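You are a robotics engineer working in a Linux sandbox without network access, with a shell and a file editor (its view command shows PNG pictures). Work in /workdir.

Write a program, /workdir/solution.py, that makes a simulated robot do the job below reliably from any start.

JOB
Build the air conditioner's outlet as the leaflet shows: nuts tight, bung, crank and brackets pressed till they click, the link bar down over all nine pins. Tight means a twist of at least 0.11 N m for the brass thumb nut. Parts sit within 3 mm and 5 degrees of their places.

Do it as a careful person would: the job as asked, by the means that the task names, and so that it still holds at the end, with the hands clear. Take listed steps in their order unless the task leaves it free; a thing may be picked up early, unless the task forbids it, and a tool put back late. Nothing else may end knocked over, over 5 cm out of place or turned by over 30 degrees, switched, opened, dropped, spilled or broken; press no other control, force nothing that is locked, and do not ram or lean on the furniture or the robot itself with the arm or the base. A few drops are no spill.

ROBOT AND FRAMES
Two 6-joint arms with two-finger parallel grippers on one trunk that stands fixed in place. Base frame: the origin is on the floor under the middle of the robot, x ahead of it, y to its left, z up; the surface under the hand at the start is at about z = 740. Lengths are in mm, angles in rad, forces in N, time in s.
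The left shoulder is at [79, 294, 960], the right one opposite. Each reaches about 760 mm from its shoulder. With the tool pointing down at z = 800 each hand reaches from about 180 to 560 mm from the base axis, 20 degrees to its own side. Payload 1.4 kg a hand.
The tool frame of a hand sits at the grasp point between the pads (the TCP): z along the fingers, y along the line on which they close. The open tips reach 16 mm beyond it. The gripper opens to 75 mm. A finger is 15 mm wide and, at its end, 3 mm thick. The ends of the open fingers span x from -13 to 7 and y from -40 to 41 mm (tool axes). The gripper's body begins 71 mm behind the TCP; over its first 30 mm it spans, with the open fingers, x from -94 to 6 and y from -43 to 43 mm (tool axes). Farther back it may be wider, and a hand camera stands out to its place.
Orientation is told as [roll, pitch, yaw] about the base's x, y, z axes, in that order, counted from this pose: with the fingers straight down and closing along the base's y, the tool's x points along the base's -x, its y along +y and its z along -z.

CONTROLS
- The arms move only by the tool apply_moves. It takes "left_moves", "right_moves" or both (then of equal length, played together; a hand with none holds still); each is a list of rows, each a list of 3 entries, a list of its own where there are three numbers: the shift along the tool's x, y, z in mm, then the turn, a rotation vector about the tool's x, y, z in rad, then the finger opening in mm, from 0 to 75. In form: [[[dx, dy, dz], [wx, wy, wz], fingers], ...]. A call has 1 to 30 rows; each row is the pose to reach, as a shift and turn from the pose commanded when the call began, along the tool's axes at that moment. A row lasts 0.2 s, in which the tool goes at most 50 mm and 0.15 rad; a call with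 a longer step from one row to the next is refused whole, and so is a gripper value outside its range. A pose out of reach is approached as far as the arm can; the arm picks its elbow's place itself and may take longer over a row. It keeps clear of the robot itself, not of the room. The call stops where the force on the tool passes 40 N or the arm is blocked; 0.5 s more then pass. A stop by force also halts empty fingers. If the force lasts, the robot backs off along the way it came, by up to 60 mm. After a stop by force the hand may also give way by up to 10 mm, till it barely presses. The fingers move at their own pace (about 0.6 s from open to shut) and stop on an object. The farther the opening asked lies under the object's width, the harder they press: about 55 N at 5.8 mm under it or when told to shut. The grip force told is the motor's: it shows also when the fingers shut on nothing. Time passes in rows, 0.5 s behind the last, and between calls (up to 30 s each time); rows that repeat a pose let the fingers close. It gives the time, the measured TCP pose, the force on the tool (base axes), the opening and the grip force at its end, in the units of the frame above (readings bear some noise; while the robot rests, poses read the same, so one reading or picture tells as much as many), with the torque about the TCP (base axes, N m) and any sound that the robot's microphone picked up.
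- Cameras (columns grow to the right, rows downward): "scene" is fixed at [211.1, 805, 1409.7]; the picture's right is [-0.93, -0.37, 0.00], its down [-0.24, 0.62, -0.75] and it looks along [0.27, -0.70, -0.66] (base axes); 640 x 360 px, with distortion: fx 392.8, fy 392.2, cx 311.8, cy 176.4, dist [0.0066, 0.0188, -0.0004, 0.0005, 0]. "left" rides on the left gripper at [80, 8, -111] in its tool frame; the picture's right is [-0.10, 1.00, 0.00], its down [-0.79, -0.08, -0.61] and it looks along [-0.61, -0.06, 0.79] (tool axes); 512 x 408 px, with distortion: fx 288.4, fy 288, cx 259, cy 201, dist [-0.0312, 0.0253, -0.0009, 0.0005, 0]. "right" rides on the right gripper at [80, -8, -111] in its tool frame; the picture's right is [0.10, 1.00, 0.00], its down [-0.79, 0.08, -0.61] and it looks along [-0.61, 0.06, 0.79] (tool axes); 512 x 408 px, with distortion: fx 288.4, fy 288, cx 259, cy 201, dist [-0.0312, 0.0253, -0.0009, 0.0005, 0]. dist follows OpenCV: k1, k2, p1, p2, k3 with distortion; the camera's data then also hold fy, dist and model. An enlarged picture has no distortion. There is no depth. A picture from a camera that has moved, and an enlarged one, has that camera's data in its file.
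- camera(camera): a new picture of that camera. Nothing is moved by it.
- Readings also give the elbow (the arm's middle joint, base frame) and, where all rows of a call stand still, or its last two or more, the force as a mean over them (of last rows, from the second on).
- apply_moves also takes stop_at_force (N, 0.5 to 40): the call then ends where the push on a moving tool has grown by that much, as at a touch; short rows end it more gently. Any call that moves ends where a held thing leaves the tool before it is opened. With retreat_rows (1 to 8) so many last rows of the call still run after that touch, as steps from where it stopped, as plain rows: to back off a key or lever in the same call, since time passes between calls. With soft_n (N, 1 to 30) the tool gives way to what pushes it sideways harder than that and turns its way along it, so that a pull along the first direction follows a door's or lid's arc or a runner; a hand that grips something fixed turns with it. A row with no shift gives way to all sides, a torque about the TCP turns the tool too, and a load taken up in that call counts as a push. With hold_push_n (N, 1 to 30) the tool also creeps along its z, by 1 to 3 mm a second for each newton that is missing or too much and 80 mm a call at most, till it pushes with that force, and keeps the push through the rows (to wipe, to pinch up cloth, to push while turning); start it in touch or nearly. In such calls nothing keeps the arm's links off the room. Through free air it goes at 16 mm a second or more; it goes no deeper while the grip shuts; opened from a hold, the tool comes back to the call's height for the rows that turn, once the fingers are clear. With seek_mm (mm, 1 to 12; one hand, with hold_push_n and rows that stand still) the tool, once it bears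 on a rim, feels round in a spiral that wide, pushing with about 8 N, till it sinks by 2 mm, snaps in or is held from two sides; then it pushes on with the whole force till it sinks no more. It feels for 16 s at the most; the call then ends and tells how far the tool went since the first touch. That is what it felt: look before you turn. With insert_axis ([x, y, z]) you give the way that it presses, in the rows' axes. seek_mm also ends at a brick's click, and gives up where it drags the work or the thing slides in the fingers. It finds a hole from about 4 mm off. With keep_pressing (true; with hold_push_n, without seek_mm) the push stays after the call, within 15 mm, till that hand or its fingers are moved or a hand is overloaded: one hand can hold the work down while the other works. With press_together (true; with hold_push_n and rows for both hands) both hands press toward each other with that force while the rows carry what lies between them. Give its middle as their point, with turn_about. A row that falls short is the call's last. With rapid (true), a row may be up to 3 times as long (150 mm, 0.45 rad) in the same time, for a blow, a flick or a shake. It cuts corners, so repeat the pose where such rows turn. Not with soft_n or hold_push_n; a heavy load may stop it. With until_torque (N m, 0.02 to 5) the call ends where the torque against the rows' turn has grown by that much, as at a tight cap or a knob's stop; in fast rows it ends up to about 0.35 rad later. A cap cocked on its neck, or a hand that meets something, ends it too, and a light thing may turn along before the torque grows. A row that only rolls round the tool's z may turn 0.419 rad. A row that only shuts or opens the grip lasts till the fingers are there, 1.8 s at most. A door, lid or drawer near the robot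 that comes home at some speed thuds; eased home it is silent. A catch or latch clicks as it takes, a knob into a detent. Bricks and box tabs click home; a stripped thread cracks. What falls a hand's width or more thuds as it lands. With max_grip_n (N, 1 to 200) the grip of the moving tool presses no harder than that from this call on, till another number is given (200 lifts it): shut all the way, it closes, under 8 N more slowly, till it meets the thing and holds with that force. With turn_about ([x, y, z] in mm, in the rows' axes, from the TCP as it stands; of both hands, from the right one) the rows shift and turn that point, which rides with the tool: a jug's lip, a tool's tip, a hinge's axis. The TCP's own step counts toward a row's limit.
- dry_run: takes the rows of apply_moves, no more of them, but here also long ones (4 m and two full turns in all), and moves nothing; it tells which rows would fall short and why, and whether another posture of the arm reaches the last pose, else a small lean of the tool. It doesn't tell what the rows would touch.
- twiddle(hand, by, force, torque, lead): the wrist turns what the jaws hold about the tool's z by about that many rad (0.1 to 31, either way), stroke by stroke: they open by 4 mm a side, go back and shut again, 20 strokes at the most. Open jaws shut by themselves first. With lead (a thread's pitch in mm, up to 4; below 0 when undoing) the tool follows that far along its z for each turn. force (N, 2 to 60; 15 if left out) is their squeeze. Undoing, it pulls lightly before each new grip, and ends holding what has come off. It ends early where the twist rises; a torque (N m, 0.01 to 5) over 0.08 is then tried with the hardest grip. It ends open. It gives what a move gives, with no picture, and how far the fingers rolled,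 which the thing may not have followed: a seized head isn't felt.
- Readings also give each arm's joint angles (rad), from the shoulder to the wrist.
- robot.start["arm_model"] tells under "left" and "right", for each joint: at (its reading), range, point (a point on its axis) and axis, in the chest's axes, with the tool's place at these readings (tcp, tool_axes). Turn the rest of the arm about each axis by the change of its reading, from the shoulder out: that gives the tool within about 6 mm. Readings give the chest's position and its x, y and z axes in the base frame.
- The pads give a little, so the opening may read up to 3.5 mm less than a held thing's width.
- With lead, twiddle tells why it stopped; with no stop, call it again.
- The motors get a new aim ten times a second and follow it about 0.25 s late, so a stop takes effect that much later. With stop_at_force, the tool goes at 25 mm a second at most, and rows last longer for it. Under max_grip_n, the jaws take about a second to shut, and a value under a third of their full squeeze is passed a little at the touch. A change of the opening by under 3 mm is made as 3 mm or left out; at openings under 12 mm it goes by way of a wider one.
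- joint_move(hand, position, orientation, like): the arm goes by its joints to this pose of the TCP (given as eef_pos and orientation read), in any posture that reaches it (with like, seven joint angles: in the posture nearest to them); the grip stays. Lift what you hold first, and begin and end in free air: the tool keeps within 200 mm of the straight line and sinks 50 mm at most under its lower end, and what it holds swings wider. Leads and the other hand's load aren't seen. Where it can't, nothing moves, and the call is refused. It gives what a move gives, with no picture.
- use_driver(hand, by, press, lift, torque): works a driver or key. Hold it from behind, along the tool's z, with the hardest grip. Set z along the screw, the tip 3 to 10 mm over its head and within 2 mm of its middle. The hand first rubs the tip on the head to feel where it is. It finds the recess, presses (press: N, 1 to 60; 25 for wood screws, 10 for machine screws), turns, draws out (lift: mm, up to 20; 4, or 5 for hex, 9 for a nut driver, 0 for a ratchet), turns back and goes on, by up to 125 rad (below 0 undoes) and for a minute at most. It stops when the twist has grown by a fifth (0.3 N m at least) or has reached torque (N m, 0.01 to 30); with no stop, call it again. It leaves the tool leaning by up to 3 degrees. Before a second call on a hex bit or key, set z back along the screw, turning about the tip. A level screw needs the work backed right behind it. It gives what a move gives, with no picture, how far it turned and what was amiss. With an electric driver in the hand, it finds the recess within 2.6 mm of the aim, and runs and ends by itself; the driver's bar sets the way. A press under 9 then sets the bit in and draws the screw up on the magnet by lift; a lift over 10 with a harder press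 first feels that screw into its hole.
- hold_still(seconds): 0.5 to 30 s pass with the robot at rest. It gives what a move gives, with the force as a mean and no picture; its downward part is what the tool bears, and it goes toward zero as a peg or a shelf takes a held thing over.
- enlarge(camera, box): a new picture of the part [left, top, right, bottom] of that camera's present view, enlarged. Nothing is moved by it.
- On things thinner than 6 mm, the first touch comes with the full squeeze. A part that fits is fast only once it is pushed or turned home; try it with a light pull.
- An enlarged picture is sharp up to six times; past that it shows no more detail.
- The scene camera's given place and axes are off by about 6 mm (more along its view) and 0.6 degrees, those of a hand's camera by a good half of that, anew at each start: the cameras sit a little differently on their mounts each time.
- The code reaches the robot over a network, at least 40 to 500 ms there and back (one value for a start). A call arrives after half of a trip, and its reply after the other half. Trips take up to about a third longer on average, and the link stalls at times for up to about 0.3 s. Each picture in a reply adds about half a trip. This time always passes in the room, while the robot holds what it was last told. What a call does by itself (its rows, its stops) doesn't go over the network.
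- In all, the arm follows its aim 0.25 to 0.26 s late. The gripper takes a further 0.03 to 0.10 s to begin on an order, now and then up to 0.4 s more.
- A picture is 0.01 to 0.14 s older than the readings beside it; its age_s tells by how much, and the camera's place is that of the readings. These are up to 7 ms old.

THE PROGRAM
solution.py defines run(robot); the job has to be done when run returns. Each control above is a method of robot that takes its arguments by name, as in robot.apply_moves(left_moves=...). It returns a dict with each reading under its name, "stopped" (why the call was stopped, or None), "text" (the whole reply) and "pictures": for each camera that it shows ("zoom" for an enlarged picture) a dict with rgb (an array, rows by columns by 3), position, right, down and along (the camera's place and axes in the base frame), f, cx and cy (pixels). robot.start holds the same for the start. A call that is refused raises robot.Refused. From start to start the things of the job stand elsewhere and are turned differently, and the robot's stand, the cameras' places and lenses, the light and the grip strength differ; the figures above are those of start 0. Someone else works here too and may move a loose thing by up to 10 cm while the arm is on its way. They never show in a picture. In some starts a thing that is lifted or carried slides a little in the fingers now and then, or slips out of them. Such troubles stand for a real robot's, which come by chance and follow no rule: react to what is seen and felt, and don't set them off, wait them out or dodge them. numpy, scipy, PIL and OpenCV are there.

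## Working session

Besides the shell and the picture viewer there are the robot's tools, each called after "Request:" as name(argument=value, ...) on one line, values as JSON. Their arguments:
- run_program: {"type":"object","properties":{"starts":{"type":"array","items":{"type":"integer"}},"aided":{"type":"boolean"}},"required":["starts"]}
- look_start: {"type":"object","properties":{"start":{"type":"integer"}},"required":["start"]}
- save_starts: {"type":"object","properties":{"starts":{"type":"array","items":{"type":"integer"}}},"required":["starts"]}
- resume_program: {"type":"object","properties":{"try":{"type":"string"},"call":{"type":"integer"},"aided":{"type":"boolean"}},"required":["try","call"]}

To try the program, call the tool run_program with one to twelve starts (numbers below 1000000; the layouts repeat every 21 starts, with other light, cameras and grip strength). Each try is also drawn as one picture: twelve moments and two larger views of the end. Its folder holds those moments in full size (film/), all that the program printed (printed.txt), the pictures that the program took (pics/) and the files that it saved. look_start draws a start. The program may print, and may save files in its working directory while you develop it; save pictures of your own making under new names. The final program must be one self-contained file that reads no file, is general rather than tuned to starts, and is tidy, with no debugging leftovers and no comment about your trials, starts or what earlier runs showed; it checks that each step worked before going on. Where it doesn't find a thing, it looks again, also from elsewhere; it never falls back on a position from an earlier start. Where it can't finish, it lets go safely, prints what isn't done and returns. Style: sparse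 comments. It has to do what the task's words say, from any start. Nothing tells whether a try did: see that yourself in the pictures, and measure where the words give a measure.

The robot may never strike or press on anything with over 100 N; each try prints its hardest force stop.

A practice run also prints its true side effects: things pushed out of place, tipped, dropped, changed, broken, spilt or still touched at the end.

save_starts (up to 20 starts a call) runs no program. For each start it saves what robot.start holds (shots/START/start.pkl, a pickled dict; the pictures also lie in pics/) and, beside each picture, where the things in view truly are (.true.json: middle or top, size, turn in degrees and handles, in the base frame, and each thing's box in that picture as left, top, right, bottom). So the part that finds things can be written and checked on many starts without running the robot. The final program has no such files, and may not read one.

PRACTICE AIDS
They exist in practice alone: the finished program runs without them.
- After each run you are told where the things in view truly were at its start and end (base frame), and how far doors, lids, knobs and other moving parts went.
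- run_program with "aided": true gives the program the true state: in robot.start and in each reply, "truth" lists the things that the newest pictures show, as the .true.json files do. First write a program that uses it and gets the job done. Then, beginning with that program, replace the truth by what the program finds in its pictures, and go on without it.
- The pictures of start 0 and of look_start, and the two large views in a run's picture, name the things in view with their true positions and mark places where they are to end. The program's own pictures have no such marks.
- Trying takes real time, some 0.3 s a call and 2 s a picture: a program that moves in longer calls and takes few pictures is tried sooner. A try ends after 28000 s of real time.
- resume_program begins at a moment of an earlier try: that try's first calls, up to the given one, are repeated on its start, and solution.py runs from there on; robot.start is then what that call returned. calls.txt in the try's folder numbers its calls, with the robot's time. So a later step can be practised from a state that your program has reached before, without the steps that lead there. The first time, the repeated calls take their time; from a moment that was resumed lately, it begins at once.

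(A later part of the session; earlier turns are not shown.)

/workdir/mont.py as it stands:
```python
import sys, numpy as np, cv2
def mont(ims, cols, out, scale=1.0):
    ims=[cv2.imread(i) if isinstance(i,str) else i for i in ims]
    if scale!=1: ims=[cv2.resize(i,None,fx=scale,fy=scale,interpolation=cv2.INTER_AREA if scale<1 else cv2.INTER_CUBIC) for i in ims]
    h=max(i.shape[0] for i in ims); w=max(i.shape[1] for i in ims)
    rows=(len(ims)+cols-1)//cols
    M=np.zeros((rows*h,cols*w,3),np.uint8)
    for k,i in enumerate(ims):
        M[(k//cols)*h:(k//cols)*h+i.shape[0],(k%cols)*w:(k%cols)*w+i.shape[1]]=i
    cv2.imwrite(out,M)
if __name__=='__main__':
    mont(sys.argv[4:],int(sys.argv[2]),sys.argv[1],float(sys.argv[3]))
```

```bash
cd /workdir; grep -h 'turn \|measure nut\|stroke\|FIT\|again\|carry' runs/023_start6/out.txt | cut -c1-190 | sed 's/ray \[[^]]*\]//; s/{.until_torque.: //' | sed -n '6,75p'
```

```text
 221 c123 FITTED motor True base [503.2 -25.4 739.9] y-90 t0
 221 c123 FIT nut [132.   13.   23.3] cpu46
 228 c127  carry nut right w19.8 cost2.8 from [ 382.2 -415.7  762.4] y75 t0 to [ 515.5 -158.5  785.5] y90 t0 base
 259 c151  measure nut [132.1  12.9  28.8] [  0.    0.6 105. ]  base [504.  -25.7] -90.2
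 259 c151  stroke ('right', 5, array([0. , 0. , 8.5]), np.float64(105.0), np.float64(-75.0))
 268 c155  measure nut [132.2  13.1  29.1] [ 0.5 -0.3  0. ]  base [502.5 -26.3] -89.8
 271 c158  measure nut [132.3  13.   29. ] [ 0.7 -0.9  0. ]  base [502.3 -26.9] -89.9
 279 c160    turn 0.09} True 26 F [4.5 0.7 2.2] M [-0.08, 0.06, 0.02] w 19.2 15.8 yaw-74
 288 c165  measure nut [132.5  13.1  28.8] [ 0.5 -1.   0. ]  base [503.  -27.8] -89.9
 299 c168    turn 0.09} True 26 F [ 8.2  1.8 -0.8] M [0.02, 0.09, 0.05] w 18.9 16.4 yaw-74
 307 c173  measure nut [132.2  13.1  28.1] [ 0.5 -1.1  0. ]  base [502.9 -27.1] -89.7
 320 c177    turn 0.09} True 26 F [-8.5 -2.3 -0.1] M [0.1, -0.13, 0.04] w 18.9 16.1 yaw-75
 328 c182  measure nut [132.2  12.9  27.6] [ 0.  -1.1 -0. ]  base [502.6 -26.5] -89.6
 343 c187    turn 0.09} True 26 F [-1.8 -0.9  0.9] M [0.03, -0.04, -0.07] w 18.1 16.1 yaw-75
 352 c192  measure nut [132.3  13.1  27.5] [ 0.6 -1.1  0. ]  base [502.3 -26.6] -89.9
 362 c195    turn 0.09} True 26 F [5.2 1.8 2.5] M [-0.15, 0.03, 0.01] w 18.1 16.1 yaw-75
 370 c200  measure nut [132.2  13.1  26.9] [ 0.6 -1.1  0. ]  base [503.4 -27. ] -89.8
 388 c206    turn 0.09} True 26 F [5.3 1.2 0.1] M [0.05, -0.15, 0.07] w 18.1 15.9 yaw-74
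 396 c211  measure nut [132.1  13.1  26.3] [ 0.5 -1.1  0. ]  base [502.8 -26.9] -89.8
 407 c214    turn 0.09} True 26 F [ 8.1  2.5 -0.1] M [-0.04, 0.18, 0.05] w 18.1 15.9 yaw-75
 416 c219  measure nut [132.3  13.1  26.2] [ 0.6 -1.1  0. ]  base [503.3 -27.3] -89.9
 429 c222    turn 0.09} True 26 F [-6.7 -1.8 -0.4] M [0.14, -0.12, -0.01] w 18.1 15.9 yaw-75
 437 c227  measure nut [132.2  13.1  25.7] [ 0.6 -1.1  0. ]  base [504.  -28.2] -89.9
 452 c232    turn 0.09} True 26 F [-9.5 -1.9 -1.8] M [0.1, -0.09, 0.04] w 18.1 16.3 yaw-75
 461 c237  measure nut [132.   13.   25.1] [ 0.4 -1.   0. ]  base [503.5 -28.4] -89.8
 474 c240    turn 0.09} True 26 F [-7.7 -1.1  0. ] M [0.14, -0.05, -0.02] w 18.1 15.5 yaw-75
 482 c245  measure nut [132.2  13.1  25. ] [ 0.6 -1.   0. ]  base [503.5 -27.4] -89.7
 493 c248    turn 0.09} True 26 F [-7.9 -1.9  0.7] M [0.02, -0.19, 0.01] w 18.1 15.5 yaw-75
 501 c253  measure nut [131.7  12.9  23.9] [ 0.3 -0.9 -0. ]  base [503.  -27.9] -89.8
 513 c256    turn 0.09} True 26 F [-6.5 -0.9  1. ] M [-0.02, -0.2, 0.07] w 18.1 15.5 yaw-75
 521 c261  measure nut [132.1  13.1  24.1] [ 0.4 -1.   0. ]  base [503.1 -27.7] -89.9
 525 c263    turn 0.09} False 26 F [5.1 1.5 0.5] M [-0.04, 0.09, -0.06] w 18.1 16.0 yaw80
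 531 c265    turn 0.2} False 24 F [ 3.2  1.  -0.1] M [-0.12, -0.13, -0.09] w 17.8 53.3 yaw51
 543 c271 PRINT again: the base does not lie as it did
 543 c271  stroke ('right', 0, array([0. , 0. , 8.5]), np.float64(130.0), np.float64(-50.0))
 550 c275  measure nut [131.9  12.8  23.4] [ 0.4 -0.6 -0. ]  base [562.2 -33.3] -115.2
 553 c278  measure nut [132.   12.9  23.5] [ 0.7 -0.6 -0. ]  base [561.7 -33.7] -115.2
 556 c280    turn 0.09} False 26 F [5.1 3.1 1.3] M [0.01, 0.03, -0.1] w 18.9 16.6 yaw128
 559 c282    turn 0.2} False 24 F [3.1 1.6 1. ] M [-0.02, 0.01, -0.03] w 18.5 52.9 yaw127
 562 c286  measure nut [131.8  12.7  23.2] [ 0.7 -0.6  0. ]  base [561.7 -33. ] -115.2
 562 c286 FITTED nut True base [561.7 -33.  740. ] y-115 t0
 562 c286 FIT nut [184.   13.   23.3] cpu63
 566 c290  carry nut right w19.8 cost3.2 from [ 389.8 -251.7  758.3] y-90 t0 to [ 495.1 -204.7  781.5] y80 t0 base
 600 c314  measure nut [184.   13.1  28.8] [ -0.1   0.5 -75. ]  base [562.9 -32.9] -115.1
 600 c314  stroke ('right', 5, array([0. , 0. , 8.5]), np.float64(100.0), np.float64(-80.0))
 608 c318  measure nut [183.7  13.2  29.2] [ 0.5 -0.4  0. ]  base [563.  -32.9] -114.9
 612 c321  measure nut [184.   13.2  29. ] [ 0.8 -0.6  0. ]  base [562.4 -32.6] -114.7
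 628 c327    turn 0.09} True 26 F [ 2.4  0.1 -0.7] M [-0.04, 0.01, 0.06] w 18.9 16.0 yaw-80
 636 c332  measure nut [184.2  13.2  28.8] [ 0.8 -0.8  0. ]  base [562.4 -32.2] -114.7
 648 c335    turn 0.09} True 26 F [ 7.2  1.3 -0.7] M [0.03, 0.15, 0.07] w 18.9 16.3 yaw-80
 657 c340  measure nut [183.7  13.1  28.3] [ 0.7 -0.7  0. ]  base [563.1 -32.3] -114.8
 668 c342    turn 0.09} True 26 F [-6.2 -0.9  1. ] M [-0.02, -0.07, -0.06] w 18.9 15.7 yaw-80
 676 c347  measure nut [184.1  13.1  27.8] [ 0.6 -0.8 -0. ]  base [562.7 -31.6] -114.7
 686 c349    turn 0.09} True 26 F [ 8.   1.6 -0.7] M [-0.01, 0.14, 0.07] w 18.9 15.8 yaw-80
 695 c354  measure nut [184.1  13.2  27.3] [ 0.6 -0.8 -0. ]  base [563.1 -30.8] -114.7
 708 c358    turn 0.09} True 26 F [-2.9 -0.4 -0.2] M [0.0, -0.08, 0.06] w 18.9 15.8 yaw-80
 717 c363  measure nut [183.7  13.1  27.1] [ 0.7 -0.7  0. ]  base [563.4 -31.1] -114.7
 727 c365    turn 0.09} True 26 F [-6.  -0.8  0.4] M [0.03, -0.12, -0.01] w 18.5 16.5 yaw-80
 736 c370  measure nut [184.   13.2  26.5] [ 0.7 -0.6  0. ]  base [563.1 -31.2] -114.7
 745 c372    turn 0.09} True 26 F [-3.6  0.2 -0.4] M [-0.04, -0.06, -0.03] w 18.1 16.0 yaw-80
 753 c377  measure nut [183.9  13.1  25.9] [ 0.5 -0.6  0. ]  base [563.1 -31.2] -114.6
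 764 c379    turn 0.09} True 26 F [-7.4 -0.7  0.5] M [-0.01, -0.19, 0.04] w 18.1 16.2 yaw-80
 772 c384  measure nut [183.9  13.1  25.5] [ 0.6 -0.6 -0. ]  base [563.5 -31.3] -114.7
 784 c386    turn 0.09} True 26 F [1.2 0.2 0.1] M [0.11, -0.04, -0.05] w 18.1 16.2 yaw-80
 792 c391  measure nut [184.   13.1  25.2] [ 0.6 -0.6 -0. ]  base [563.6 -31.4] -114.7
 804 c393    turn 0.09} True 26 F [ 4.9  1.6 -0.1] M [-0.03, 0.13, 0.07] w 18.1 15.9 yaw-80
 812 c398  measure nut [184.   13.1  24.7] [ 0.6 -0.7 -0. ]  base [564.4 -32.1] -114.7
 824 c401    turn 0.09} True 26 F [7.3 0.7 1.6] M [-0.07, 0.23, 0.06] w 18.1 15.6 yaw-80
 833 c406  measure nut [183.8  13.1  24.2] [ 0.6 -0.6 -0. ]  base [564.  -31.6] -114.6
 848 c410    turn 0.09} False 26 F [ 1.8 -0.2 -0.5] M [-0.02, 0.07, -0.04] w 18.1 15.9 yaw-64
```

```bash
cd /workdir; for r in 023_start{1,6,8,9,16,18} ; do echo $r; grep -h 'turn \|measure nut\|stroke\|again' runs/$r/out.txt | cut -c1-190 | sed 's/ray \[[^]]*\]//; s/{.until_torque.: //; s/array.*\]), //;s/np.float64//g; s/\[[^]]*\]  base/base/' | grep -B1 -A1 'False\|stroke' | grep -v '^--' | grep -v 'True 2[0-9]' | awk '{$2="";print}' ; done | cut -c1-120
```

```text
023_start1
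252  measure nut [132.1 13. 28.7] base [475. 102.7] -90.6
252  stroke ('right', 10, (122.5), (-57.5))
261  measure nut [132. 13.1 28.8] base [472.8 101.8] -90.4
505  measure nut [131.9 13.1 23.8] base [472.8 101.2] -90.4
511  turn 0.09} False 26 F [3. 1.7 1. ] M [-0.06, 0.0, -0.05] w 17.9 16.1 yaw109
514  turn 0.2} False 24 F [-6.4 -2.9 -0.7] M [0.07, -0.16, -0.02] w 17.4 54.7 yaw102
517  measure nut [132.1 13.2 24.3] base [473.4 102. ] -90.5
559  measure nut [183.8 13.1 29. ] base [475. 101.3] -90.5
559  stroke ('right', 5, (117.5), (-62.5))
568  measure nut [184. 13.3 28.9] base [474. 101.8] -90.5
023_start6
259  measure nut [132.1 12.9 28.8] base [504. -25.7] -90.2
259  stroke ('right', 5, (105.0), (-75.0))
268  measure nut [132.2 13.1 29.1] base [502.5 -26.3] -89.8
521  measure nut [132.1 13.1 24.1] base [503.1 -27.7] -89.9
525  turn 0.09} False 26 F [5.1 1.5 0.5] M [-0.04, 0.09, -0.06] w 18.1 16.0 yaw80
531  turn 0.2} False 24 F [ 3.2 1. -0.1] M [-0.12, -0.13, -0.09] w 17.8 53.3 yaw51
543  PRINT again: the base does not lie as it did
543  stroke ('right', 0, (130.0), (-50.0))
550  measure nut [131.9 12.8 23.4] base [562.2 -33.3] -115.2
553  measure nut [132. 12.9 23.5] base [561.7 -33.7] -115.2
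556  turn 0.09} False 26 F [5.1 3.1 1.3] M [0.01, 0.03, -0.1] w 18.9 16.6 yaw128
559  turn 0.2} False 24 F [3.1 1.6 1. ] M [-0.02, 0.01, -0.03] w 18.5 52.9 yaw127
562  measure nut [131.8 12.7 23.2] base [561.7 -33. ] -115.2
600  measure nut [184. 13.1 28.8] base [562.9 -32.9] -115.1
600  stroke ('right', 5, (100.0), (-80.0))
608  measure nut [183.7 13.2 29.2] base [563. -32.9] -114.9
833  measure nut [183.8 13.1 24.2] base [564. -31.6] -114.6
848  turn 0.09} False 26 F [ 1.8 -0.2 -0.5] M [-0.02, 0.07, -0.04] w 18.1 15.9 yaw-64
850  turn 0.2} False 7 F [-4.4 -0.5 -1.1] M [0.06, -0.03, -0.09] w 17.8 53.2 yaw-71
853  measure nut [183.8 13. 24.3] base [564. -31.7] -114.8
023_start8
280  measure nut [132. 13. 28.9] base [471.8 30. ] -87.6
280  stroke ('right', 0, (120.0), (-60.0))
289  measure nut [132.1 13.1 28.9] base [470.5 29.3] -87.6
023_start9
275  measure nut [131.9 13. 28.5] base [506.1 115.8] -89.7
275  stroke ('right', 20, (105.0), (-40.0))
280  measure nut [132. 13.1 28.9] base [506.9 116.4] -89.5
591  measure nut [132.1 13.1 24. ] base [505.2 115.6] -89.8
598  turn 0.09} False 21 F [4.3 2.3 0.1] M [-0.04, -0.06, -0.06] w 18.1 16.4 yaw70
602  turn 0.2} False 24 F [-4.3 -2.5 0.6] M [0.13, 0.04, -0.04] w 17.6 56.6 yaw58
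605  measure nut [132.2 13. 24. ] base [517.4 116.5] -96.4
642  measure nut [183.9 13.2 29. ] base [517.3 117.8] -96.6
642  stroke ('right', 10, (117.5), (-62.5))
650  measure nut [183.9 13.2 28.9] base [517.2 116.9] -96.3
870  measure nut [183.9 13.1 24.4] base [517.6 117.6] -96.0
883  turn 0.09} False 26 F [3.7 1.3 0.3] M [0.02, -0.01, 0.0] w 17.8 16.9 yaw-49
887  turn 0.2} False 6 F [-1.7 0. 0.3] M [0.02, 0.05, -0.07] w 17.3 56.5 yaw-58
890  measure nut [183.8 13.1 24.4] base [518.6 118.4] -96.5
023_start16
336  measure nut [132. 13.1 28.7] base [501.8 78.7] -90.1
336  stroke ('right', 10, (117.5), (-62.5))
344  measure nut [132.1 13.1 28.9] base [500.1 77.8] -89.6
023_start18
270  measure nut [132.1 13.1 28.6] base [473.1 105.1] -90.7
270  stroke ('right', 10, (122.5), (-57.5))
279  measure nut [132.1 13.1 29.1] base [471.9 104.1] -90.5
519  measure nut [132.2 13.1 24.6] base [470.2 103.7] -90.9
531  turn 0.09} False 26 F [ 0.3 1.3 -0.3] M [-0.05, 0.06, -0.07] w 17.8 17.0 yaw-54
533  turn 0.2} True 2 F [ 0.1 -1.2 1.9] M [0.07, -0.06, 0.29] w 17.5 55.0 yaw-56
541  measure nut [132. 13.1 24. ] base [470.1 103.4] -91.1
549  turn 0.09} False 26 F [-3.5 -2.3 -0.1] M [-0.03, 0.04, -0.07] w 18.2 16.4 yaw120
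551  turn 0.2} False 24 F [ 3.6 1.8 -0.7] M [-0.07, 0.13, -0.09] w 17.5 56.5 yaw118
554  measure nut [132. 13.2 24.3] base [471.9 103.8] -92.0
591  measure nut [183.9 13.1 28.9] base [473.5 103.3] -92.2
591  stroke ('right', 0, (117.5), (-62.5))
599  measure nut [183.9 13.2 28.7] base [472.5 103.6] -92.2
829  measure nut [183.7 13.2 23.8] base [473.7 104.8] -91.9
838  turn 0.09} False 26 F [-5.5 -1.3 -0.8] M [0.01, 0.02, -0.06] w 18.2 16.4 yaw-42
841  turn 0.2} False 9 F [-3.7 -1.1 -0.1] M [-0.01, 0.15, 0.0] w 17.5 53.9 yaw-46
844  measure nut [183.9 13. 24.5] base [474.2 104.2] -92.1
```

```bash
cd /workdir; cat > lg.sh <<'E'
#!/bin/bash
# lg.sh run from_pattern nlines [exclude]
awk -v p="$2" 'f||$0~p{f=1;print}' /workdir/runs/$1/out.txt | grep -v "trim${4:+\\|$4}" | head -n $3 | sed 's/; the commanded.*//; s/(the readings.*//; s/  */ /g' | cut -c1-170
E
chmod +x lg.sh; ./lg.sh 023_start18 'FIT crank' 100 'see base\|misfit'
```

```text
 844 c414 FIT crank [158. 13. 25.6] cpu65
 844 c416 v139 see motor 0.80/77 s0 [ 0.6 -0.6 -0.4 -0.5 -0.3 0.3] 
 844 c416 measure motor [158.6 13.7 5.1] [ 0.2 -0.5 -0.4] ray [-1.5 -3.1 9.4] base [474.4 104.3] -92.1
 851 c420 v141 see crank 0.89/138 s3 [ 0. -0.2 2.6 1.9 0.8 0. ] 
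 851 c420 examine crank True [ 522.9 -173.2 761.8] y109 t90 w1.41
 851 c420 carry crank right w28.1 cost8.6 from [ 481.8 -179.7 773.6] y-154 t50 to [489.3 -67.4 806.1] y88 t40 base
 855 c422 v142 see crank 0.87/100 s3 [ 1.9 -0.9 1. 0.4 -0.2 -0.2] 
 858 c424 v143 see crank 0.79/111 s1 [-0.2 0. -0.1 0.6 0.3 -0.1] 
 861 c426 v144 see crank 0.62/126 s1 [-0.2 0.6 -0.2 0.4 0.1 -0.1] 
 866 c430 v145 held crank 0.67/106 s5 [ 2.2 0.3 0.8 -0. 3. -1.3] 
 866 c430 picked inhand [-0.1 -0.1 0.5 -0.1 3.2 -0.9]
 866 c430 place w 27.1 56.9
 874 c434 v147 held crank 0.73/95 s2 [ 4.7 0.6 2.2 -0.7 8.3 -0.8] 
 874 c434 at [-0.9 7.7 39.9] [ 8.5 -1.6 0.7] F [-2. 1. 1.1]
 878 c436 v148 held crank 0.70/94 s0 [ 0.1 0.1 -0.2 -0.2 0.1 -0.1] 
 878 c436 at [ 1. 0.7 14.1] [ 0.5 -0.2 0.3] F [-0.9 -0.9 1.1]
 881 c438 v149 held crank 0.67/95 s1 [-0.4 -0.1 0.2 0.1 -0.4 -0. ] 
 881 c438 at [ 0.4 2.8 11.5] [1. 0.1 0.4] F [-5.8 -2.8 5.3]
 881 c438 alongray -1.0
 887 c443 v151 held crank 0.68/95 s0 [-0.4 0. 0.3 -0.2 -0.3 -0.1] 
 887 c443 at [-0.2 -0.6 12.3] [-0.4 -0. 0.1] F [1. 0.4 0.3]
 895 c445 v152 held crank 0.65/94 s0 [-0.3 -0.1 0.1 0. -0.4 -0. ] 
 895 c445 at [ 1.2 -0.3 5. ] [-0.6 -0. -0.2] F [-0.2 -0.4 0.7]
 898 c447 ! r F [0.3 0.1 5.3] M [0.03, 0.03, 0.06] z811.9 w 27.1
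 899 c448 ! r F [ 2.2 0.4 10.5] M [0.14, 0.16, -0.04] z810.6 w 27.1
 900 c449 ! r F [-1. 0.9 15.8] M [0.21, 0.17, -0.07] z809.1 w 27.1
 900 c450 ! r F [-0.2 -0.5 18.2] M [0.31, 0.21, 0.0] z808.2 w 27.1
 901 c451 ! r F [-0.2 1.6 21.4] M [0.37, 0.21, 0.01] z806.6 w 27.1
 902 c452 ! r F [ 0. 0.8 24.7] M [0.43, 0.27, 0.0] z805.1 w 27.1
 903 c453 ! r F [ 0.4 3.7 26.3] M [0.52, 0.29, -0.03] z802.0 w 27.1
 904 c454 ! r F [ 0.6 5.7 26.2] M [0.58, 0.3, -0.06] z798.6 w 27.1
 905 c455 ! r F [-2.3 3.6 28.8] M [0.63, 0.09, -0.09] z791.3 w 27.4
 906 c456 ! r F [-5.6 2.1 36.4] M [0.62, 0.13, -0.07] z789.5 w 27.4
 907 c457 ! r F [-3.6 0.1 7.8] M [0.19, 0.1, 0.01] z802.7 w 27.1 stopped in row 1 (right hand): the force on the tool passed its limit at 41 N 
 912 c462 v154 held crank 0.68/79 s8 [-3.4 0.1 -3.6 1.4 -3.9 -2.6] 
 912 c462 at [ -3.1 -16.6 -0.6] [-8.3 0.7 2.2] F [ 2.8 1.9 -1.2]
 916 c464 v155 held crank 0.70/85 s2 [ 0.4 0.2 -0.2 0.7 0.4 -0.7] 
 916 c464 at [-4. -3. 10.] [-0.6 0.7 0.4] F [ 0.3 -0.1 -1.5]
 924 c466 v156 held crank 0.64/86 s1 [ 0.4 0.1 -0.3 0.5 0.2 -0.4] 
 924 c466 at [1.5 0.7 7.5] [ 0.5 -0.5 -0.2] F [ 3.1 -0.7 1.2]
 929 c471 v158 held crank 0.66/87 s1 [ 0.3 0.1 -0.2 0.4 0.2 -0.4] 
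 929 c471 at [ 0.4 -0.7 13.6] [ 0.2 -0.2 0.2] F [-0.2 0.8 0.3]
 937 c473 v159 held crank 0.65/87 s0 [ 0.3 0.1 -0.3 0.3 0.1 -0.1] 
 937 c473 at [ 0.3 -0.3 8. ] [ 0.6 -0.4 -0.2] F [-3.9 -1.1 3.3]
 937 c473 alongray 0.4
 942 c478 v161 held crank 0.63/87 s0 [ 0.4 0. -0.4 0.3 0. -0.1] 
 942 c478 at [-0.5 2. 13.6] [ 0.5 -0. 0.2] F [-2.3 0.4 1. ]
 950 c480 v162 held crank 0.60/87 s0 [ 0.4 0. -0.3 0.1 0.1 0.1] 
 950 c480 at [1. 2.5 8.8] [ 0.7 -0. -0.2] F [-3.3 -1.4 4.4]
 956 c485 v164 held crank 0.67/88 s1 [ 0.5 0. -0.4 0.1 0.1 0. ] 
 956 c485 at [ 0.7 0.5 13.1] [ 0.3 -0.1 0. ] F [-2.8 -0.2 0. ]
 963 c487 v165 held crank 0.64/88 s1 [ 0.5 0. -0.5 -0.1 0. 0.1] 
 963 c487 at [1.8 1.8 9. ] [ 0.9 -0.4 -0. ] F [-3.5 -1.5 4.8]
 969 c492 v167 held crank 0.61/88 s0 [ 0.4 0. -0.4 -0.1 0. 0.1] 
 969 c492 at [ 0.3 -0.1 13.4] [ 0.3 -0.1 -0.2] F [0. 0.3 0.7]
 976 c494 v168 held crank 0.67/88 s1 [ 0.6 0. -0.7 -0.1 -0. 0.2] 
 976 c494 at [0.5 2. 9.2] [ 0.9 -0.5 -0.2] F [-2.8 -2.5 5.9]
 982 c499 v170 held crank 0.63/88 s1 [ 0.6 0. -0.6 -0.1 0. 0.2] 
 982 c499 at [ 0.5 0.1 12.1] [ 0.1 -0.2 -0.1] F [ 0.2 -0.4 -0.1]
 989 c501 v171 held crank 0.63/88 s1 [ 0.5 0. -0.6 -0.2 0. 0.2] 
 989 c501 at [1.4 1.9 9.3] [ 0.9 -0.6 -0.3] F [-1.9 -1.9 5.3]
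 989 c501 alongray -0.5
 992 c504 put_back
 992 c504 place w 27.1 57.1
1000 c507 v173 see parts block 0.96/127 s1 [ 1.8 0.5 0.8 0.1 -0.1 -0.2] 
1000 c508 v174 see parts block 1.00/132 s1 [-0.1 0. 0.3 0. 0.1 -0.1] 
1000 c508 v174 held crank 0.62/65 s0 [ 0.2 -0. -0.1 -0.2 -0.1 0.2] 
1000 c508 at [-2.3 -1.4 23.3] [-0.3 0.2 0.1] F [-1.6 -1.2 2.3]
1005 c510 ! r F [-0.9 -1.1 12.1] M [-0.73, 2.19, -0.01] z776.8 w 27.1 stopped in row 5 (right hand): the force on the tool passed its limit at 42 N 
1005 c510 placed F [-0.9 -1.1 12.1]
1009 c512 PRINT again: the crank does not go in
1014 c516 v176 see crank 0.86/136 s3 [-0. -0.2 2.5 2. 0.6 0. ] 
1014 c516 examine crank True [ 521.4 -177.7 761.8] y105 t90 w1.38
1014 c516 carry crank right w28.1 cost9.6 from [ 479.9 -180.6 773.5] y-159 t50 to [486.3 -65.7 806. ] y87 t40 base
1020 c518 v177 see crank 0.84/101 s1 [ 1.3 0.7 0.7 0.1 -0.3 0.2] 
1022 c520 v178 see crank 0.81/111 s0 [-0.2 0. -0.1 -0.1 0. -0. ] 
1025 c522 v179 see crank 0.72/130 s2 [-0.7 -0.4 0.1 0.7 0.3 -0.2] 
1032 c527 v180 held crank 0.71/109 s1 [ 0.3 0.3 -0. -0.2 0.2 -1.3] 
1032 c527 picked inhand [ 0.3 -0.1 -0.2 -0.1 0.1 -1. ]
1032 c527 place w 27.1 57.5
1040 c531 v182 held crank 0.69/96 s0 [ 0.2 0. -0.2 -0.1 0.2 -0.2] 
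1040 c531 at [ 0.4 0.2 37.1] [ 0.5 -0.4 -0.1] F [ 1.3 -0.9 0.8]
1044 c533 v183 held crank 0.69/96 s0 [ 0.1 0. -0.3 -0.2 -0. -0.1] 
1044 c533 at [ 0.3 0. 12.9] [ 0.2 0. -0.2] F [-2.3 -0.6 0.2]
1047 c535 v184 held crank 0.72/96 s0 [ 0.1 0. -0.2 -0.1 0. -0.1] 
1047 c535 at [-0.2 0.1 4.3] [ 0.2 0.1 -0.1] F [-2.1 -0.2 0.6]
1050 c537 ! r F [-4.3 -0.3 5.5] M [0.02, 0.06, -0.04] z807.0 w 27.1
1051 c538 ! r F [-3.7 0. 9.1] M [0.22, 0.08, -0.01] z806.2 w 27.1
1052 c539 ! r F [ 1.7 -0.1 12.7] M [0.19, 0.18, 0.01] z805.0 w 27.1
1053 c540 ! r F [ 0.1 1.3 17. ] M [0.22, 0.18, -0.05] z803.6 w 27.1
1054 c541 ! r F [-0.2 1. 20.1] M [0.34, 0.18, 0.04] z802.6 w 27.1
1055 c542 ! r F [ 0.5 2.6 23.9] M [0.45, 0.26, 0.04] z800.0 w 27.1
1056 c543 ! r F [-2.9 2.8 25.8] M [0.64, 0.11, -0.03] z797.4 w 27.1 heard: snap
1056 c544 ! r F [ 0.5 2.6 13.6] M [0.15, 0.05, -0.07] z803.4 w 27.1
1058 c545 ! r F [-3.4 2.4 5.7] M [-0.01, -0.23, -0.2] z805.6 w 27.1
1058 c546 ! r F [2. 1.1 0.9] M [-0.03, -0.24, -0.09] z807.3 w 27.1
1058 c546 placed F [2. 1.1 0.9]
1062 c550 v186 see crank 0.67/109 s2 [-0. -0.2 4.6 -0.2 0.1 -0.6] 
1062 c550 measure crank [158.7 13.7 28.5] [-0.1 -0.1 -0.6] ray [1. 0.4 9.9] base [475.4 106.2] -93.2
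1070 c554 v188 see crank 0.89/82 s0 [-0.1 0.2 0.4 0. -0.1 -1.1] 
```

```bash
cd /workdir; r=runs/023_start18; python mont.py v/a.jpg 4 0.6 $r/v141.jpg $r/v144.jpg $r/v145.jpg $r/v147.jpg $r/v152.jpg $r/v154.jpg $r/v165.jpg $r/v184.jpg
```

```text
(no output)
```

View /workdir/v/a.jpg

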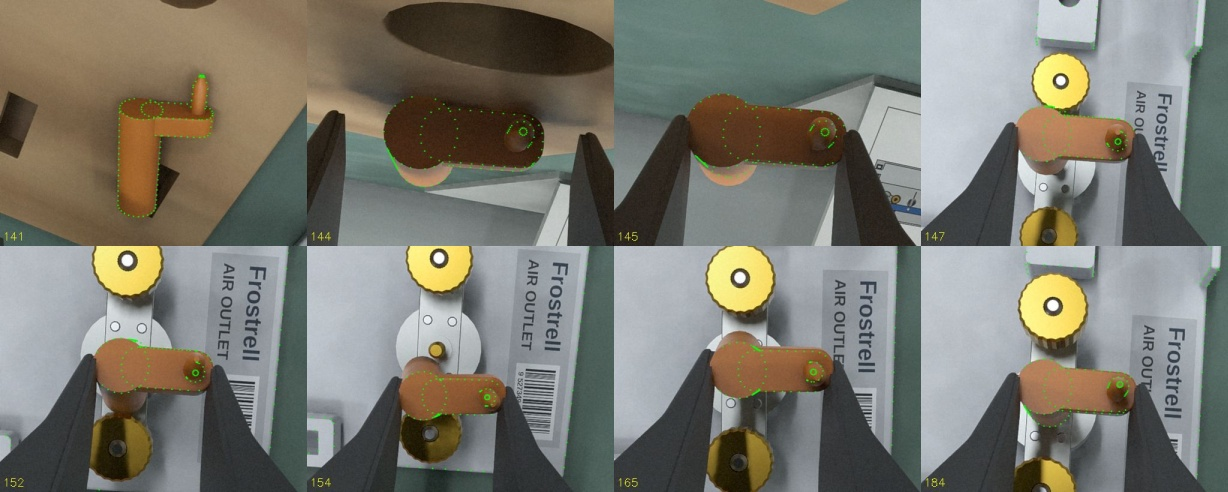

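```bash
cd /workdir; ./lg.sh 023_start18 'FIT vane' 400 'see \|misfit\|held\|place w\|placed\|examine\|FITTED\|! [lr] F.* w [0-9.]*$' | sed 's/ray \[[^]]*\]//; s/\[ /[/g' | awk '{$2="";print}' | grep -v ' at \[[^]]* [23][0-9]\.[0-9]*\]' | cut -c1-130 | head -150
```

```text
1070  FIT vane [-65. 13. 5.] cpu88
1084  carry vane left w2.5 cost3.1 from [568.1 237.1 786.5] y-127 t10 to [474.1 171.7 791. ] y177 t10 base
1101  picked inhand [-0.3 -0. -0.3 0. -1.1 0. ]
1110  at [-0.6 0.1 13.6] [0. -0.1 0. ] F [-0.1 -0.1 1.7]
1113  at [0.5 -0.3 5.5] [-0.1 -0.2 -0.1] F [-2.8 0.6 -0.9]
1119  measure vane [-64.8 12.8 5. ] [-0.2 -0. 0. ] base [471.6 106.7] -92.7
1119  FIT vane [-105. 13. 5.] cpu96
1127  carry vane left w2.5 cost3.1 from [283.2 367.6 791.4] y175 t10 to [475.3 211.5 791. ] y177 t10 base
1146  picked inhand [-0.3 0. -0.4 0.1 -0.5 -0.1]
1154  at [0.3 0.4 13.3] [0. -0.2 0. ] F [-0.4 0.3 1.1]
1157  at [0.5 0.4 4.8] [0. -0.1 0.3] F [-2.9 0.8 0.3]
1163  measure vane [-105. 12.9 5.1] [-0.3 0. 0.1] base [472.1 106.7] -92.7
1163  FIT vane [-145. 13. 5.] cpu103
1170  carry vane left w2.5 cost3.1 from [286.7 411.5 791.4] y175 t10 to [477.3 251.7 791. ] y177 t10 base
1187  picked inhand [-0. 0. -0.5 0.1 -0.7 0. ]
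1195  at [-0.8 0.3 12.7] [0.1 0. 0.2] F [-1.4 -0.2 0.3]
1198  at [0.4 0.1 4.9] [0.2 -0. 0.2] F [1.9 -0.5 0.4]
1205  measure vane [-145.1 13.1 5.2] [-0.3 0.1 0.2] base [472. 106.9] -92.8
1205  FIT vane [-185. 13. 5.] cpu112
1212  carry vane left w2.5 cost3.1 from [439.7 493.2 786.4] y-58 t10 to [479.5 291.8 790.9] y177 t10 base
1233  picked inhand [0.3 0. 0. 0. -0.5 0. ]
1243  at [-0.6 0.5 14.5] [0.1 0. 0.1] F [0.3 -0.3 0.8]
1246  at [0.7 0.1 6.2] [0. -0. 0.1] F [-0.9 -0.2 1. ]
1252  measure vane [-185.4 13. 5.1] [-0.3 0. 0.1] base [472.1 107.1] -92.8
1252  FIT vane [95. 13. 5.] cpu119
1259  carry vane left w2.5 cost2.9 from [339.4 508.2 788.4] y130 t10 to [471.1 12. 792.9] y177 t10 base
1277  picked inhand [-0.2 -0. -0.6 0.1 -0.5 0. ]
1289  at [-0.8 0.8 12.1] [-0.2 0.2 -0.1] F [2.2 -0.7 0.4]
1292  at [-1.1 0.2 8.1] [-0.1 0.3 -0.2] F [-0.7 1.4 5.9]
1298  at [0.2 -0.5 13.3] [-0.2 -0. -0. ] F [-3.7 2.5 0. ]
1305  at [0.2 0.1 5.3] [0.2 -0.2 0. ] F [-2.7 2.1 0. ]
1311  measure vane [94.8 13.1 5.1] [-0.2 -0.1 0. ] base [472.2 104.9] -92.6
1311  FIT vane [55. 13. 5.] cpu127
1320  carry vane left w2.5 cost3.5 from [225.8 438.8 792.5] y-118 t10 to [473.5 49.8 797. ] y177 t10 base
1337  picked inhand [-0.3 0. -1.2 0.2 -0.5 -0. ]
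1348  at [0.6 0.4 13. ] [-0.3 0.1 0.2] F [-0.9 0.4 1.2]
1351  at [-0. -0.6 13.3] [-0.1 0.2 -0. ] F [-1.1 1.1 1.2]
1354  at [0.3 0.1 4.5] [0.1 -0.3 0.1] F [2.1 -0.3 0.3]
1360  measure vane [54.6 12.9 4.9] [-0.2 -0.1 -0.1] base [472. 105.7] -92.5
1360  FIT vane [15. 13. 5.] cpu135
1367  carry vane left w4.4 cost4.2 from [229.7 312.4 813.2] y172 t10 to [500.4 86.5 817.7] y73 t10 base
1391  picked inhand [-4.4 -0.1 -0.3 -0.1 0.4 -0. ]
1401  at [0.8 1.4 11.9] [0.2 -0.2 0.3] F [-3.1 2.5 0.1]
1405  at [-0.5 -0.4 4.4] [-6.4 2. -0.4] F [3.3 -1.6 0.4]
1411  measure vane [15.4 13.5 5.2] [-0. 0. -10.] base [473.7 106.6] -92.7
1418  measure vane None base [472.7 106.3] -92.6
1424  measure vane [15.4 13.3 5.4] [-0.1 0.1 -9.9] base [472.9 107. ] -92.7
1424  PRINT again: the vane does not sit in its place
1429  carry vane left w2.5 cost3.2 from [476.7 92.9 797.4] y167 t10 to [476. 91.8 797. ] y177 t10 base
1445  picked inhand [-0.2 -0. -0.6 0.3 -1.8 -0.1]
1452  at [0.3 0.1 12.2] [-0.1 0.3 0.1] F [-1. 0.7 -0.3]
1455  at [0.6 -0.8 5.5] [-0.2 0. 0. ] F [1.9 -0.7 0.6]
1461  measure vane [15.4 12.8 4.9] [-0.3 -0.1 -0.2] base [471.9 106. ] -92.6
1461  FIT vane [-25. 13. 5.] cpu153
1469  carry vane left w4.4 cost7.2 from [646.4 519. 813.6] y-130 t40 to [505. 135.9 818.2] y72 t40 base
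1486  picked inhand [-0.6 0.1 0.6 0.4 -0. -0.1]
1500  at [-0.4 -0.6 13. ] [0.1 -0. 0.1] F [0.7 0.2 1. ]
1503  at [-0.2 -0.3 5.4] [0.1 0.1 0.2] F [-0.1 0.5 0.3]
1510  measure vane None base [472.8 106. ] -92.9
1518  measure vane [-24.9 13. 4.8] [-0.2 0. -0.2] base [472.4 106. ] -92.7
1518  measure vane [-65.2 13. 4.5] [-0.6 -0.1 0.2] base [472.5 105.9] -92.7
1518  measure vane [-105.4 12.8 5.2] [-0.2 0. 0.3] base [472.4 105.8] -92.7
1525  measure vane [-145.2 13. 5.4] [-0.3 0.1 0.2] base [471.9 105.5] -93.0
1525  measure vane [-185.6 13.2 4.7] [-0.5 0. 0.4] base [471.7 105.7] -93.0
1532  measure vane [94.7 12.6 5.7] [-0. -0.2 0.1] base [473.2 106.5] -92.6
1532  measure vane [54.3 12.6 5.1] [-0.4 -0. 0.2] base [473.1 106.6] -92.5
1532  measure vane [15.1 12.5 5.3] [-0.5 -0.1 0.2] base [473.2 106.7] -92.5
1540  measure vane [-23.8 12.5 5.4] [0. -0.2 -0.5] base [472.8 105.3] -92.9
1540  FIT link bar [-13.5 30. 60.8] cpu170
1549  carry link bar left w14.0 cost3.2 from [267. 133.4 772.9] y90 t1 to [505.2 148.7 814.9] y87 t0 base
1565  picked inhand [-0.2 0.1 -0.3 0.3 0.4 0.2]
1572  at [-0.2 -0.1 14.5] [-0.3 0.1 0.2] F [-0.5 0.6 0.7]
1575  at [1.8 2.3 8.6] [0.6 -0.7 -0.4] F [0.3 -0.3 2.9]
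1581  at [1.4 -0.1 14.6] [0. 0. 0.2] F [-2.7 1.8 -0.4]
1588  at [-0.2 0.5 6.6] [0.1 0.1 -0. ] F [0.9 -0.3 0.5]
1594  measure link bar [-13.9 30.9 62.4] [0.1 0.1 -0. ] base [473. 105.7] -92.9
1594  FIT bracket [-195. -39. 4.7] cpu174
1601  carry bracket left w30.0 cost12.8 from [576.8 129.7 760.1] y-135 t20 to [413.1 400. 775.2] y120 t20 table
1619  picked inhand [-0.6 -0.1 -1.3 -0.1 0.1 0.2]
1640  carry bracket left w30.0 cost6.9 from [408.9 406.3 770.7] y120 t60 to [443.5 313. 782.9] y-93 t30 base
1658  picked inhand [-0.6 -0.1 0.2 -0.5 0.6 0. ]
1670  at [0.6 0.1 14. ] [0.2 -0.3 -0.1] F [-2.4 -0.4 1.5]
1673  at [-0.5 -0.1 5.8] [0.1 0.3 -0.1] F [-2.1 -1.8 0. ]
1682  ! l F [3.7 -0.5 23.2] M [-0.57, 0.44, -0.24] z778.2 w 29.0 heard: snap
1688  measure bracket [-194.9 -39.1 5.2] [-0. 0.4 -179.8] base [472.2 107.3] -92.6
1688  FIT bracket [195. -39. 4.7] cpu186
1701  carry bracket right w30.0 cost11.3 from [490.5 -280.9 760.6] y177 t1 to [396. -190.5 775.4] y90 t0 table
1718  picked inhand [-0.6 -0.1 -0.1 -0.3 1.6 0.2]
1737  carry bracket right w30.0 cost6.9 from [395.7 -208.4 770.7] y-89 t60 to [423.5 -95.6 782.9] y87 t30 base
1758  picked inhand [-0.1 0.2 -1.2 0.4 -0.4 0.3]
1769  at [-0.8 -2.6 14.5] [-4.6 -0.2 0. ] F [-2.3 0. 0.7]
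1772  at [0.6 2.9 12.4] [5.2 -0.2 -0.4] F [-0.5 0.9 0.9]
1776  at [1. 3.6 9.5] [0.9 -0.6 0.3] F [-1. -2. 3.]
1781  at [0.5 -0.3 12.8] [-0.5 -0.4 0. ] F [0.9 0.5 -0.1]
1788  at [0.1 -0.6 4.6] [-0.1 0.1 -0.3] F [-0.8 0.6 0.9]
1795  ! r F [-1. 1.5 18.6] M [0.38, -0.27, -0.17] z776.4 w 29.0 heard: snap
1801  measure bracket [194.7 -38.5 6. ] [1. 0.1 0.1] base [474.9 104.8] -92.6
1801  FIT louvre [0. -39. 26.9] cpu196
1814  carry louvre left w42.0 cost4.3 from [339.9 114.5 774.8] y90 t5 to [435.1 117.2 780. ] y88 t5 base
1831  picked inhand [-0.1 -0. -0.9 -0.3 -0.3 0.1]
1838  at [0.4 0.8 16. ] [0.1 -0.1 0.1] F [-0.5 0.8 -0.7]
1840  at [-0.3 0.2 9.2] [-1. -0.1 0. ] F [-0.3 1.5 1.7]
1846  at [-2.4 1.2 15.3] [-0.7 0.5 0.7] F [0.8 0.2 0.2]
1853  at [-2.8 -1.3 8.6] [-1.1 0.8 0.1] F [-0.4 0.6 1.9]
1858  at [-3.4 -0.9 15.8] [-0.9 1.1 0.5] F [-0.3 0.5 0.1]
1865  at [-2.3 -2.5 9. ] [-1.4 0.7 0.3] F [-0.3 -0.3 2.4]
1874  at [-1.1 0.1 17.1] [-0.6 0.4 0.6] F [-3.1 1.3 0.6]
1881  at [-1.3 -3.2 9.1] [-1.4 0.6 0.4] F [-3.6 1.4 2. ]
1886  at [-2.5 0.6 16.5] [-0.8 0.4 0.7] F [-2.2 0.9 0.4]
1894  at [-1.5 -2.2 8.9] [-1.5 0.4 0.1] F [0.7 -0.9 3.9]
1899  at [-1.7 -0.3 15.2] [-0.7 0.6 0.7] F [-2.7 1.3 -0.1]
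1906  at [0.7 -3.2 9.1] [-1.5 0.1 -0.2] F [-1.9 0.8 2.1]
1911  at [-2.6 0.7 15.5] [-0.7 0.4 0.3] F [2.1 -1.9 -0.2]
1918  at [-1.2 -2.6 8.9] [-1.5 0.4 0. ] F [-1.4 0.5 3.7]
1924  at [-1.4 1.1 16.9] [-0.5 0.4 0.2] F [-3.9 1.9 -0.2]
1931  at [-0.2 -3.1 8.8] [-1.6 0. -0.1] F [-3.6 2.1 0.8]
1934  put_back
1946  PRINT again: the louvre does not go in
1950  carry louvre left w42.0 cost4.5 from [343.1 111.1 774.3] y89 t15 to [452. 113.4 779.8] y84 t15 base
1973  picked inhand [0.3 0. -0.4 -0.1 0.2 -0.1]
1984  at [-0.2 -1.1 15.8] [-0.2 0.2 -0.1] F [-3.7 0.7 1.3]
1987  at [-0.4 -0.9 14.3] [-0.2 0.3 -0. ] F [1.4 -0.9 15.1]
1997  put_back
2025  PRINT again: the base does not lie as it did
2029  carry louvre left w42.0 cost4.8 from [342.7 102.1 773.7] y89 t6 to [447.9 109.2 780.5] y-96 t5 base
2046  picked inhand [-0.3 0.1 -0.6 0.2 0. 0. ]
2058  at [-0.5 -0.1 15.5] [0.1 -0. -0.2] F [-2.7 0.7 0.4]
2061  at [0.4 0. 8.5] [1.1 -0.1 0.1] F [-1.3 -0.2 0.8]
2066  at [0.2 0.7 15.9] [1.1 0.1 0. ] F [-0.4 1.1 0.2]
2073  at [0.6 0.1 8.3] [0.9 -0.2 0.1] F [1.4 -1.9 1.1]
2078  at [0.1 0.6 14.6] [1. 0.1 -0. ] F [1.2 0.1 0.1]
2085  at [0.1 0.8 7.4] [0.8 -0.2 0. ] F [-0.2 0.1 0.4]
2091  at [-0.3 0.4 15.1] [0.8 -0.2 0.1] F [0.8 0.6 0.2]
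2098  at [-0.5 -1.3 8.1] [0.4 0.1 -0. ] F [-4. 1.5 -0.1]
2104  measure louvre [-0. -39.3 30.7] [0.2 0.4 0. ] base [487.5 103.7] -96.0
2110  measure louvre [0.2 -38.5 28. ] [1.7 0. -0.1] base [486.8 103.6] -96.0
2116  scales [-0.1 -0.2 -0.6 -0.3 -0.2 0.2]
2116  END cpu240
```

```bash
cd /workdir; r=runs/023_start18; awk '$1>=1836 && $1<=1841 || $1>=1978 && $1<=1998' $r/out.txt | grep -v trim | cut -c1-150;  awk '$1>=1984 && $1<=1987' $r/out.txt | grep -o 'v[0-9]*' | sort -u | tr '\n' ' '
```

```text
1838 c1045     v387 see base 0.64/13 s0 [ 0.3  0.2  0.1  0.  -0.   0.1] 
1838 c1045     v387 held louvre 0.96/68 s0 [ 0.  -0.   0.1 -0.   0.1  0. ] 
1838 c1045      at [ 0.4  0.8 16. ] [ 0.1 -0.1  0.1] F [-0.5  0.8 -0.7]
1840 c1047     v388 see base 0.72/14 s3 [ 3.7  0.2  1.4  0.  -0.2 -0.2] 
1840 c1047     v388 held louvre 0.99/67 s6 [-0.2 -0.  -0.   0.  -1.1  0. ] 
1840 c1047      at [-0.3  0.2  9.2] [-1.  -0.1  0. ] F [-0.3  1.5  1.7]
1840 c1047    misfit [ 4.5 11.7]
1984 c1129     v419 see base 0.24/6 s0 [-0.3 -0.1  0.1 -0.  -0.  -0.2] BAD
1984 c1129     v419 held louvre 0.99/72 s0 [-0.   0.   0.  -0.  -0.1 -0. ] 
1984 c1129      at [-0.2 -1.1 15.8] [-0.2  0.2 -0.1] F [-3.7  0.7  1.3]
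1987 c1131     v420 see base 0.44/15 s12 [ 5.  -0.2  6.6  0.3 -1.  -2.3] BAD
1987 c1131     v420 held louvre 0.99/72 s0 [-0.  0. -0. -0. -0. -0.] 
1987 c1131      at [-0.4 -0.9 14.3] [-0.2  0.3 -0. ] F [ 1.4 -0.9 15.1]
1987 c1131    misfit [ 1.  15.2]
1990 c1134     v421 see base 0.30/6 s0 [-0.2 -0.3  0.  -0.  -0.  -0. ] BAD
1997 c1137     v422 see base 0.94/81 s0 [-0.1 -0.2  0.2 -0.  -0.1  0.1] 
1997 c1137  put_back
1997 c1137  place w 40.9 57.5
v v419 v420 
```

```bash
cd /workdir; r=runs/023_start18; python mont.py v/a.jpg 3 0.8 $r/v386.jpg $r/v387.jpg $r/v388.jpg $r/v418.jpg $r/v420.jpg $r/v421.jpg
```

```text
(no output)
```

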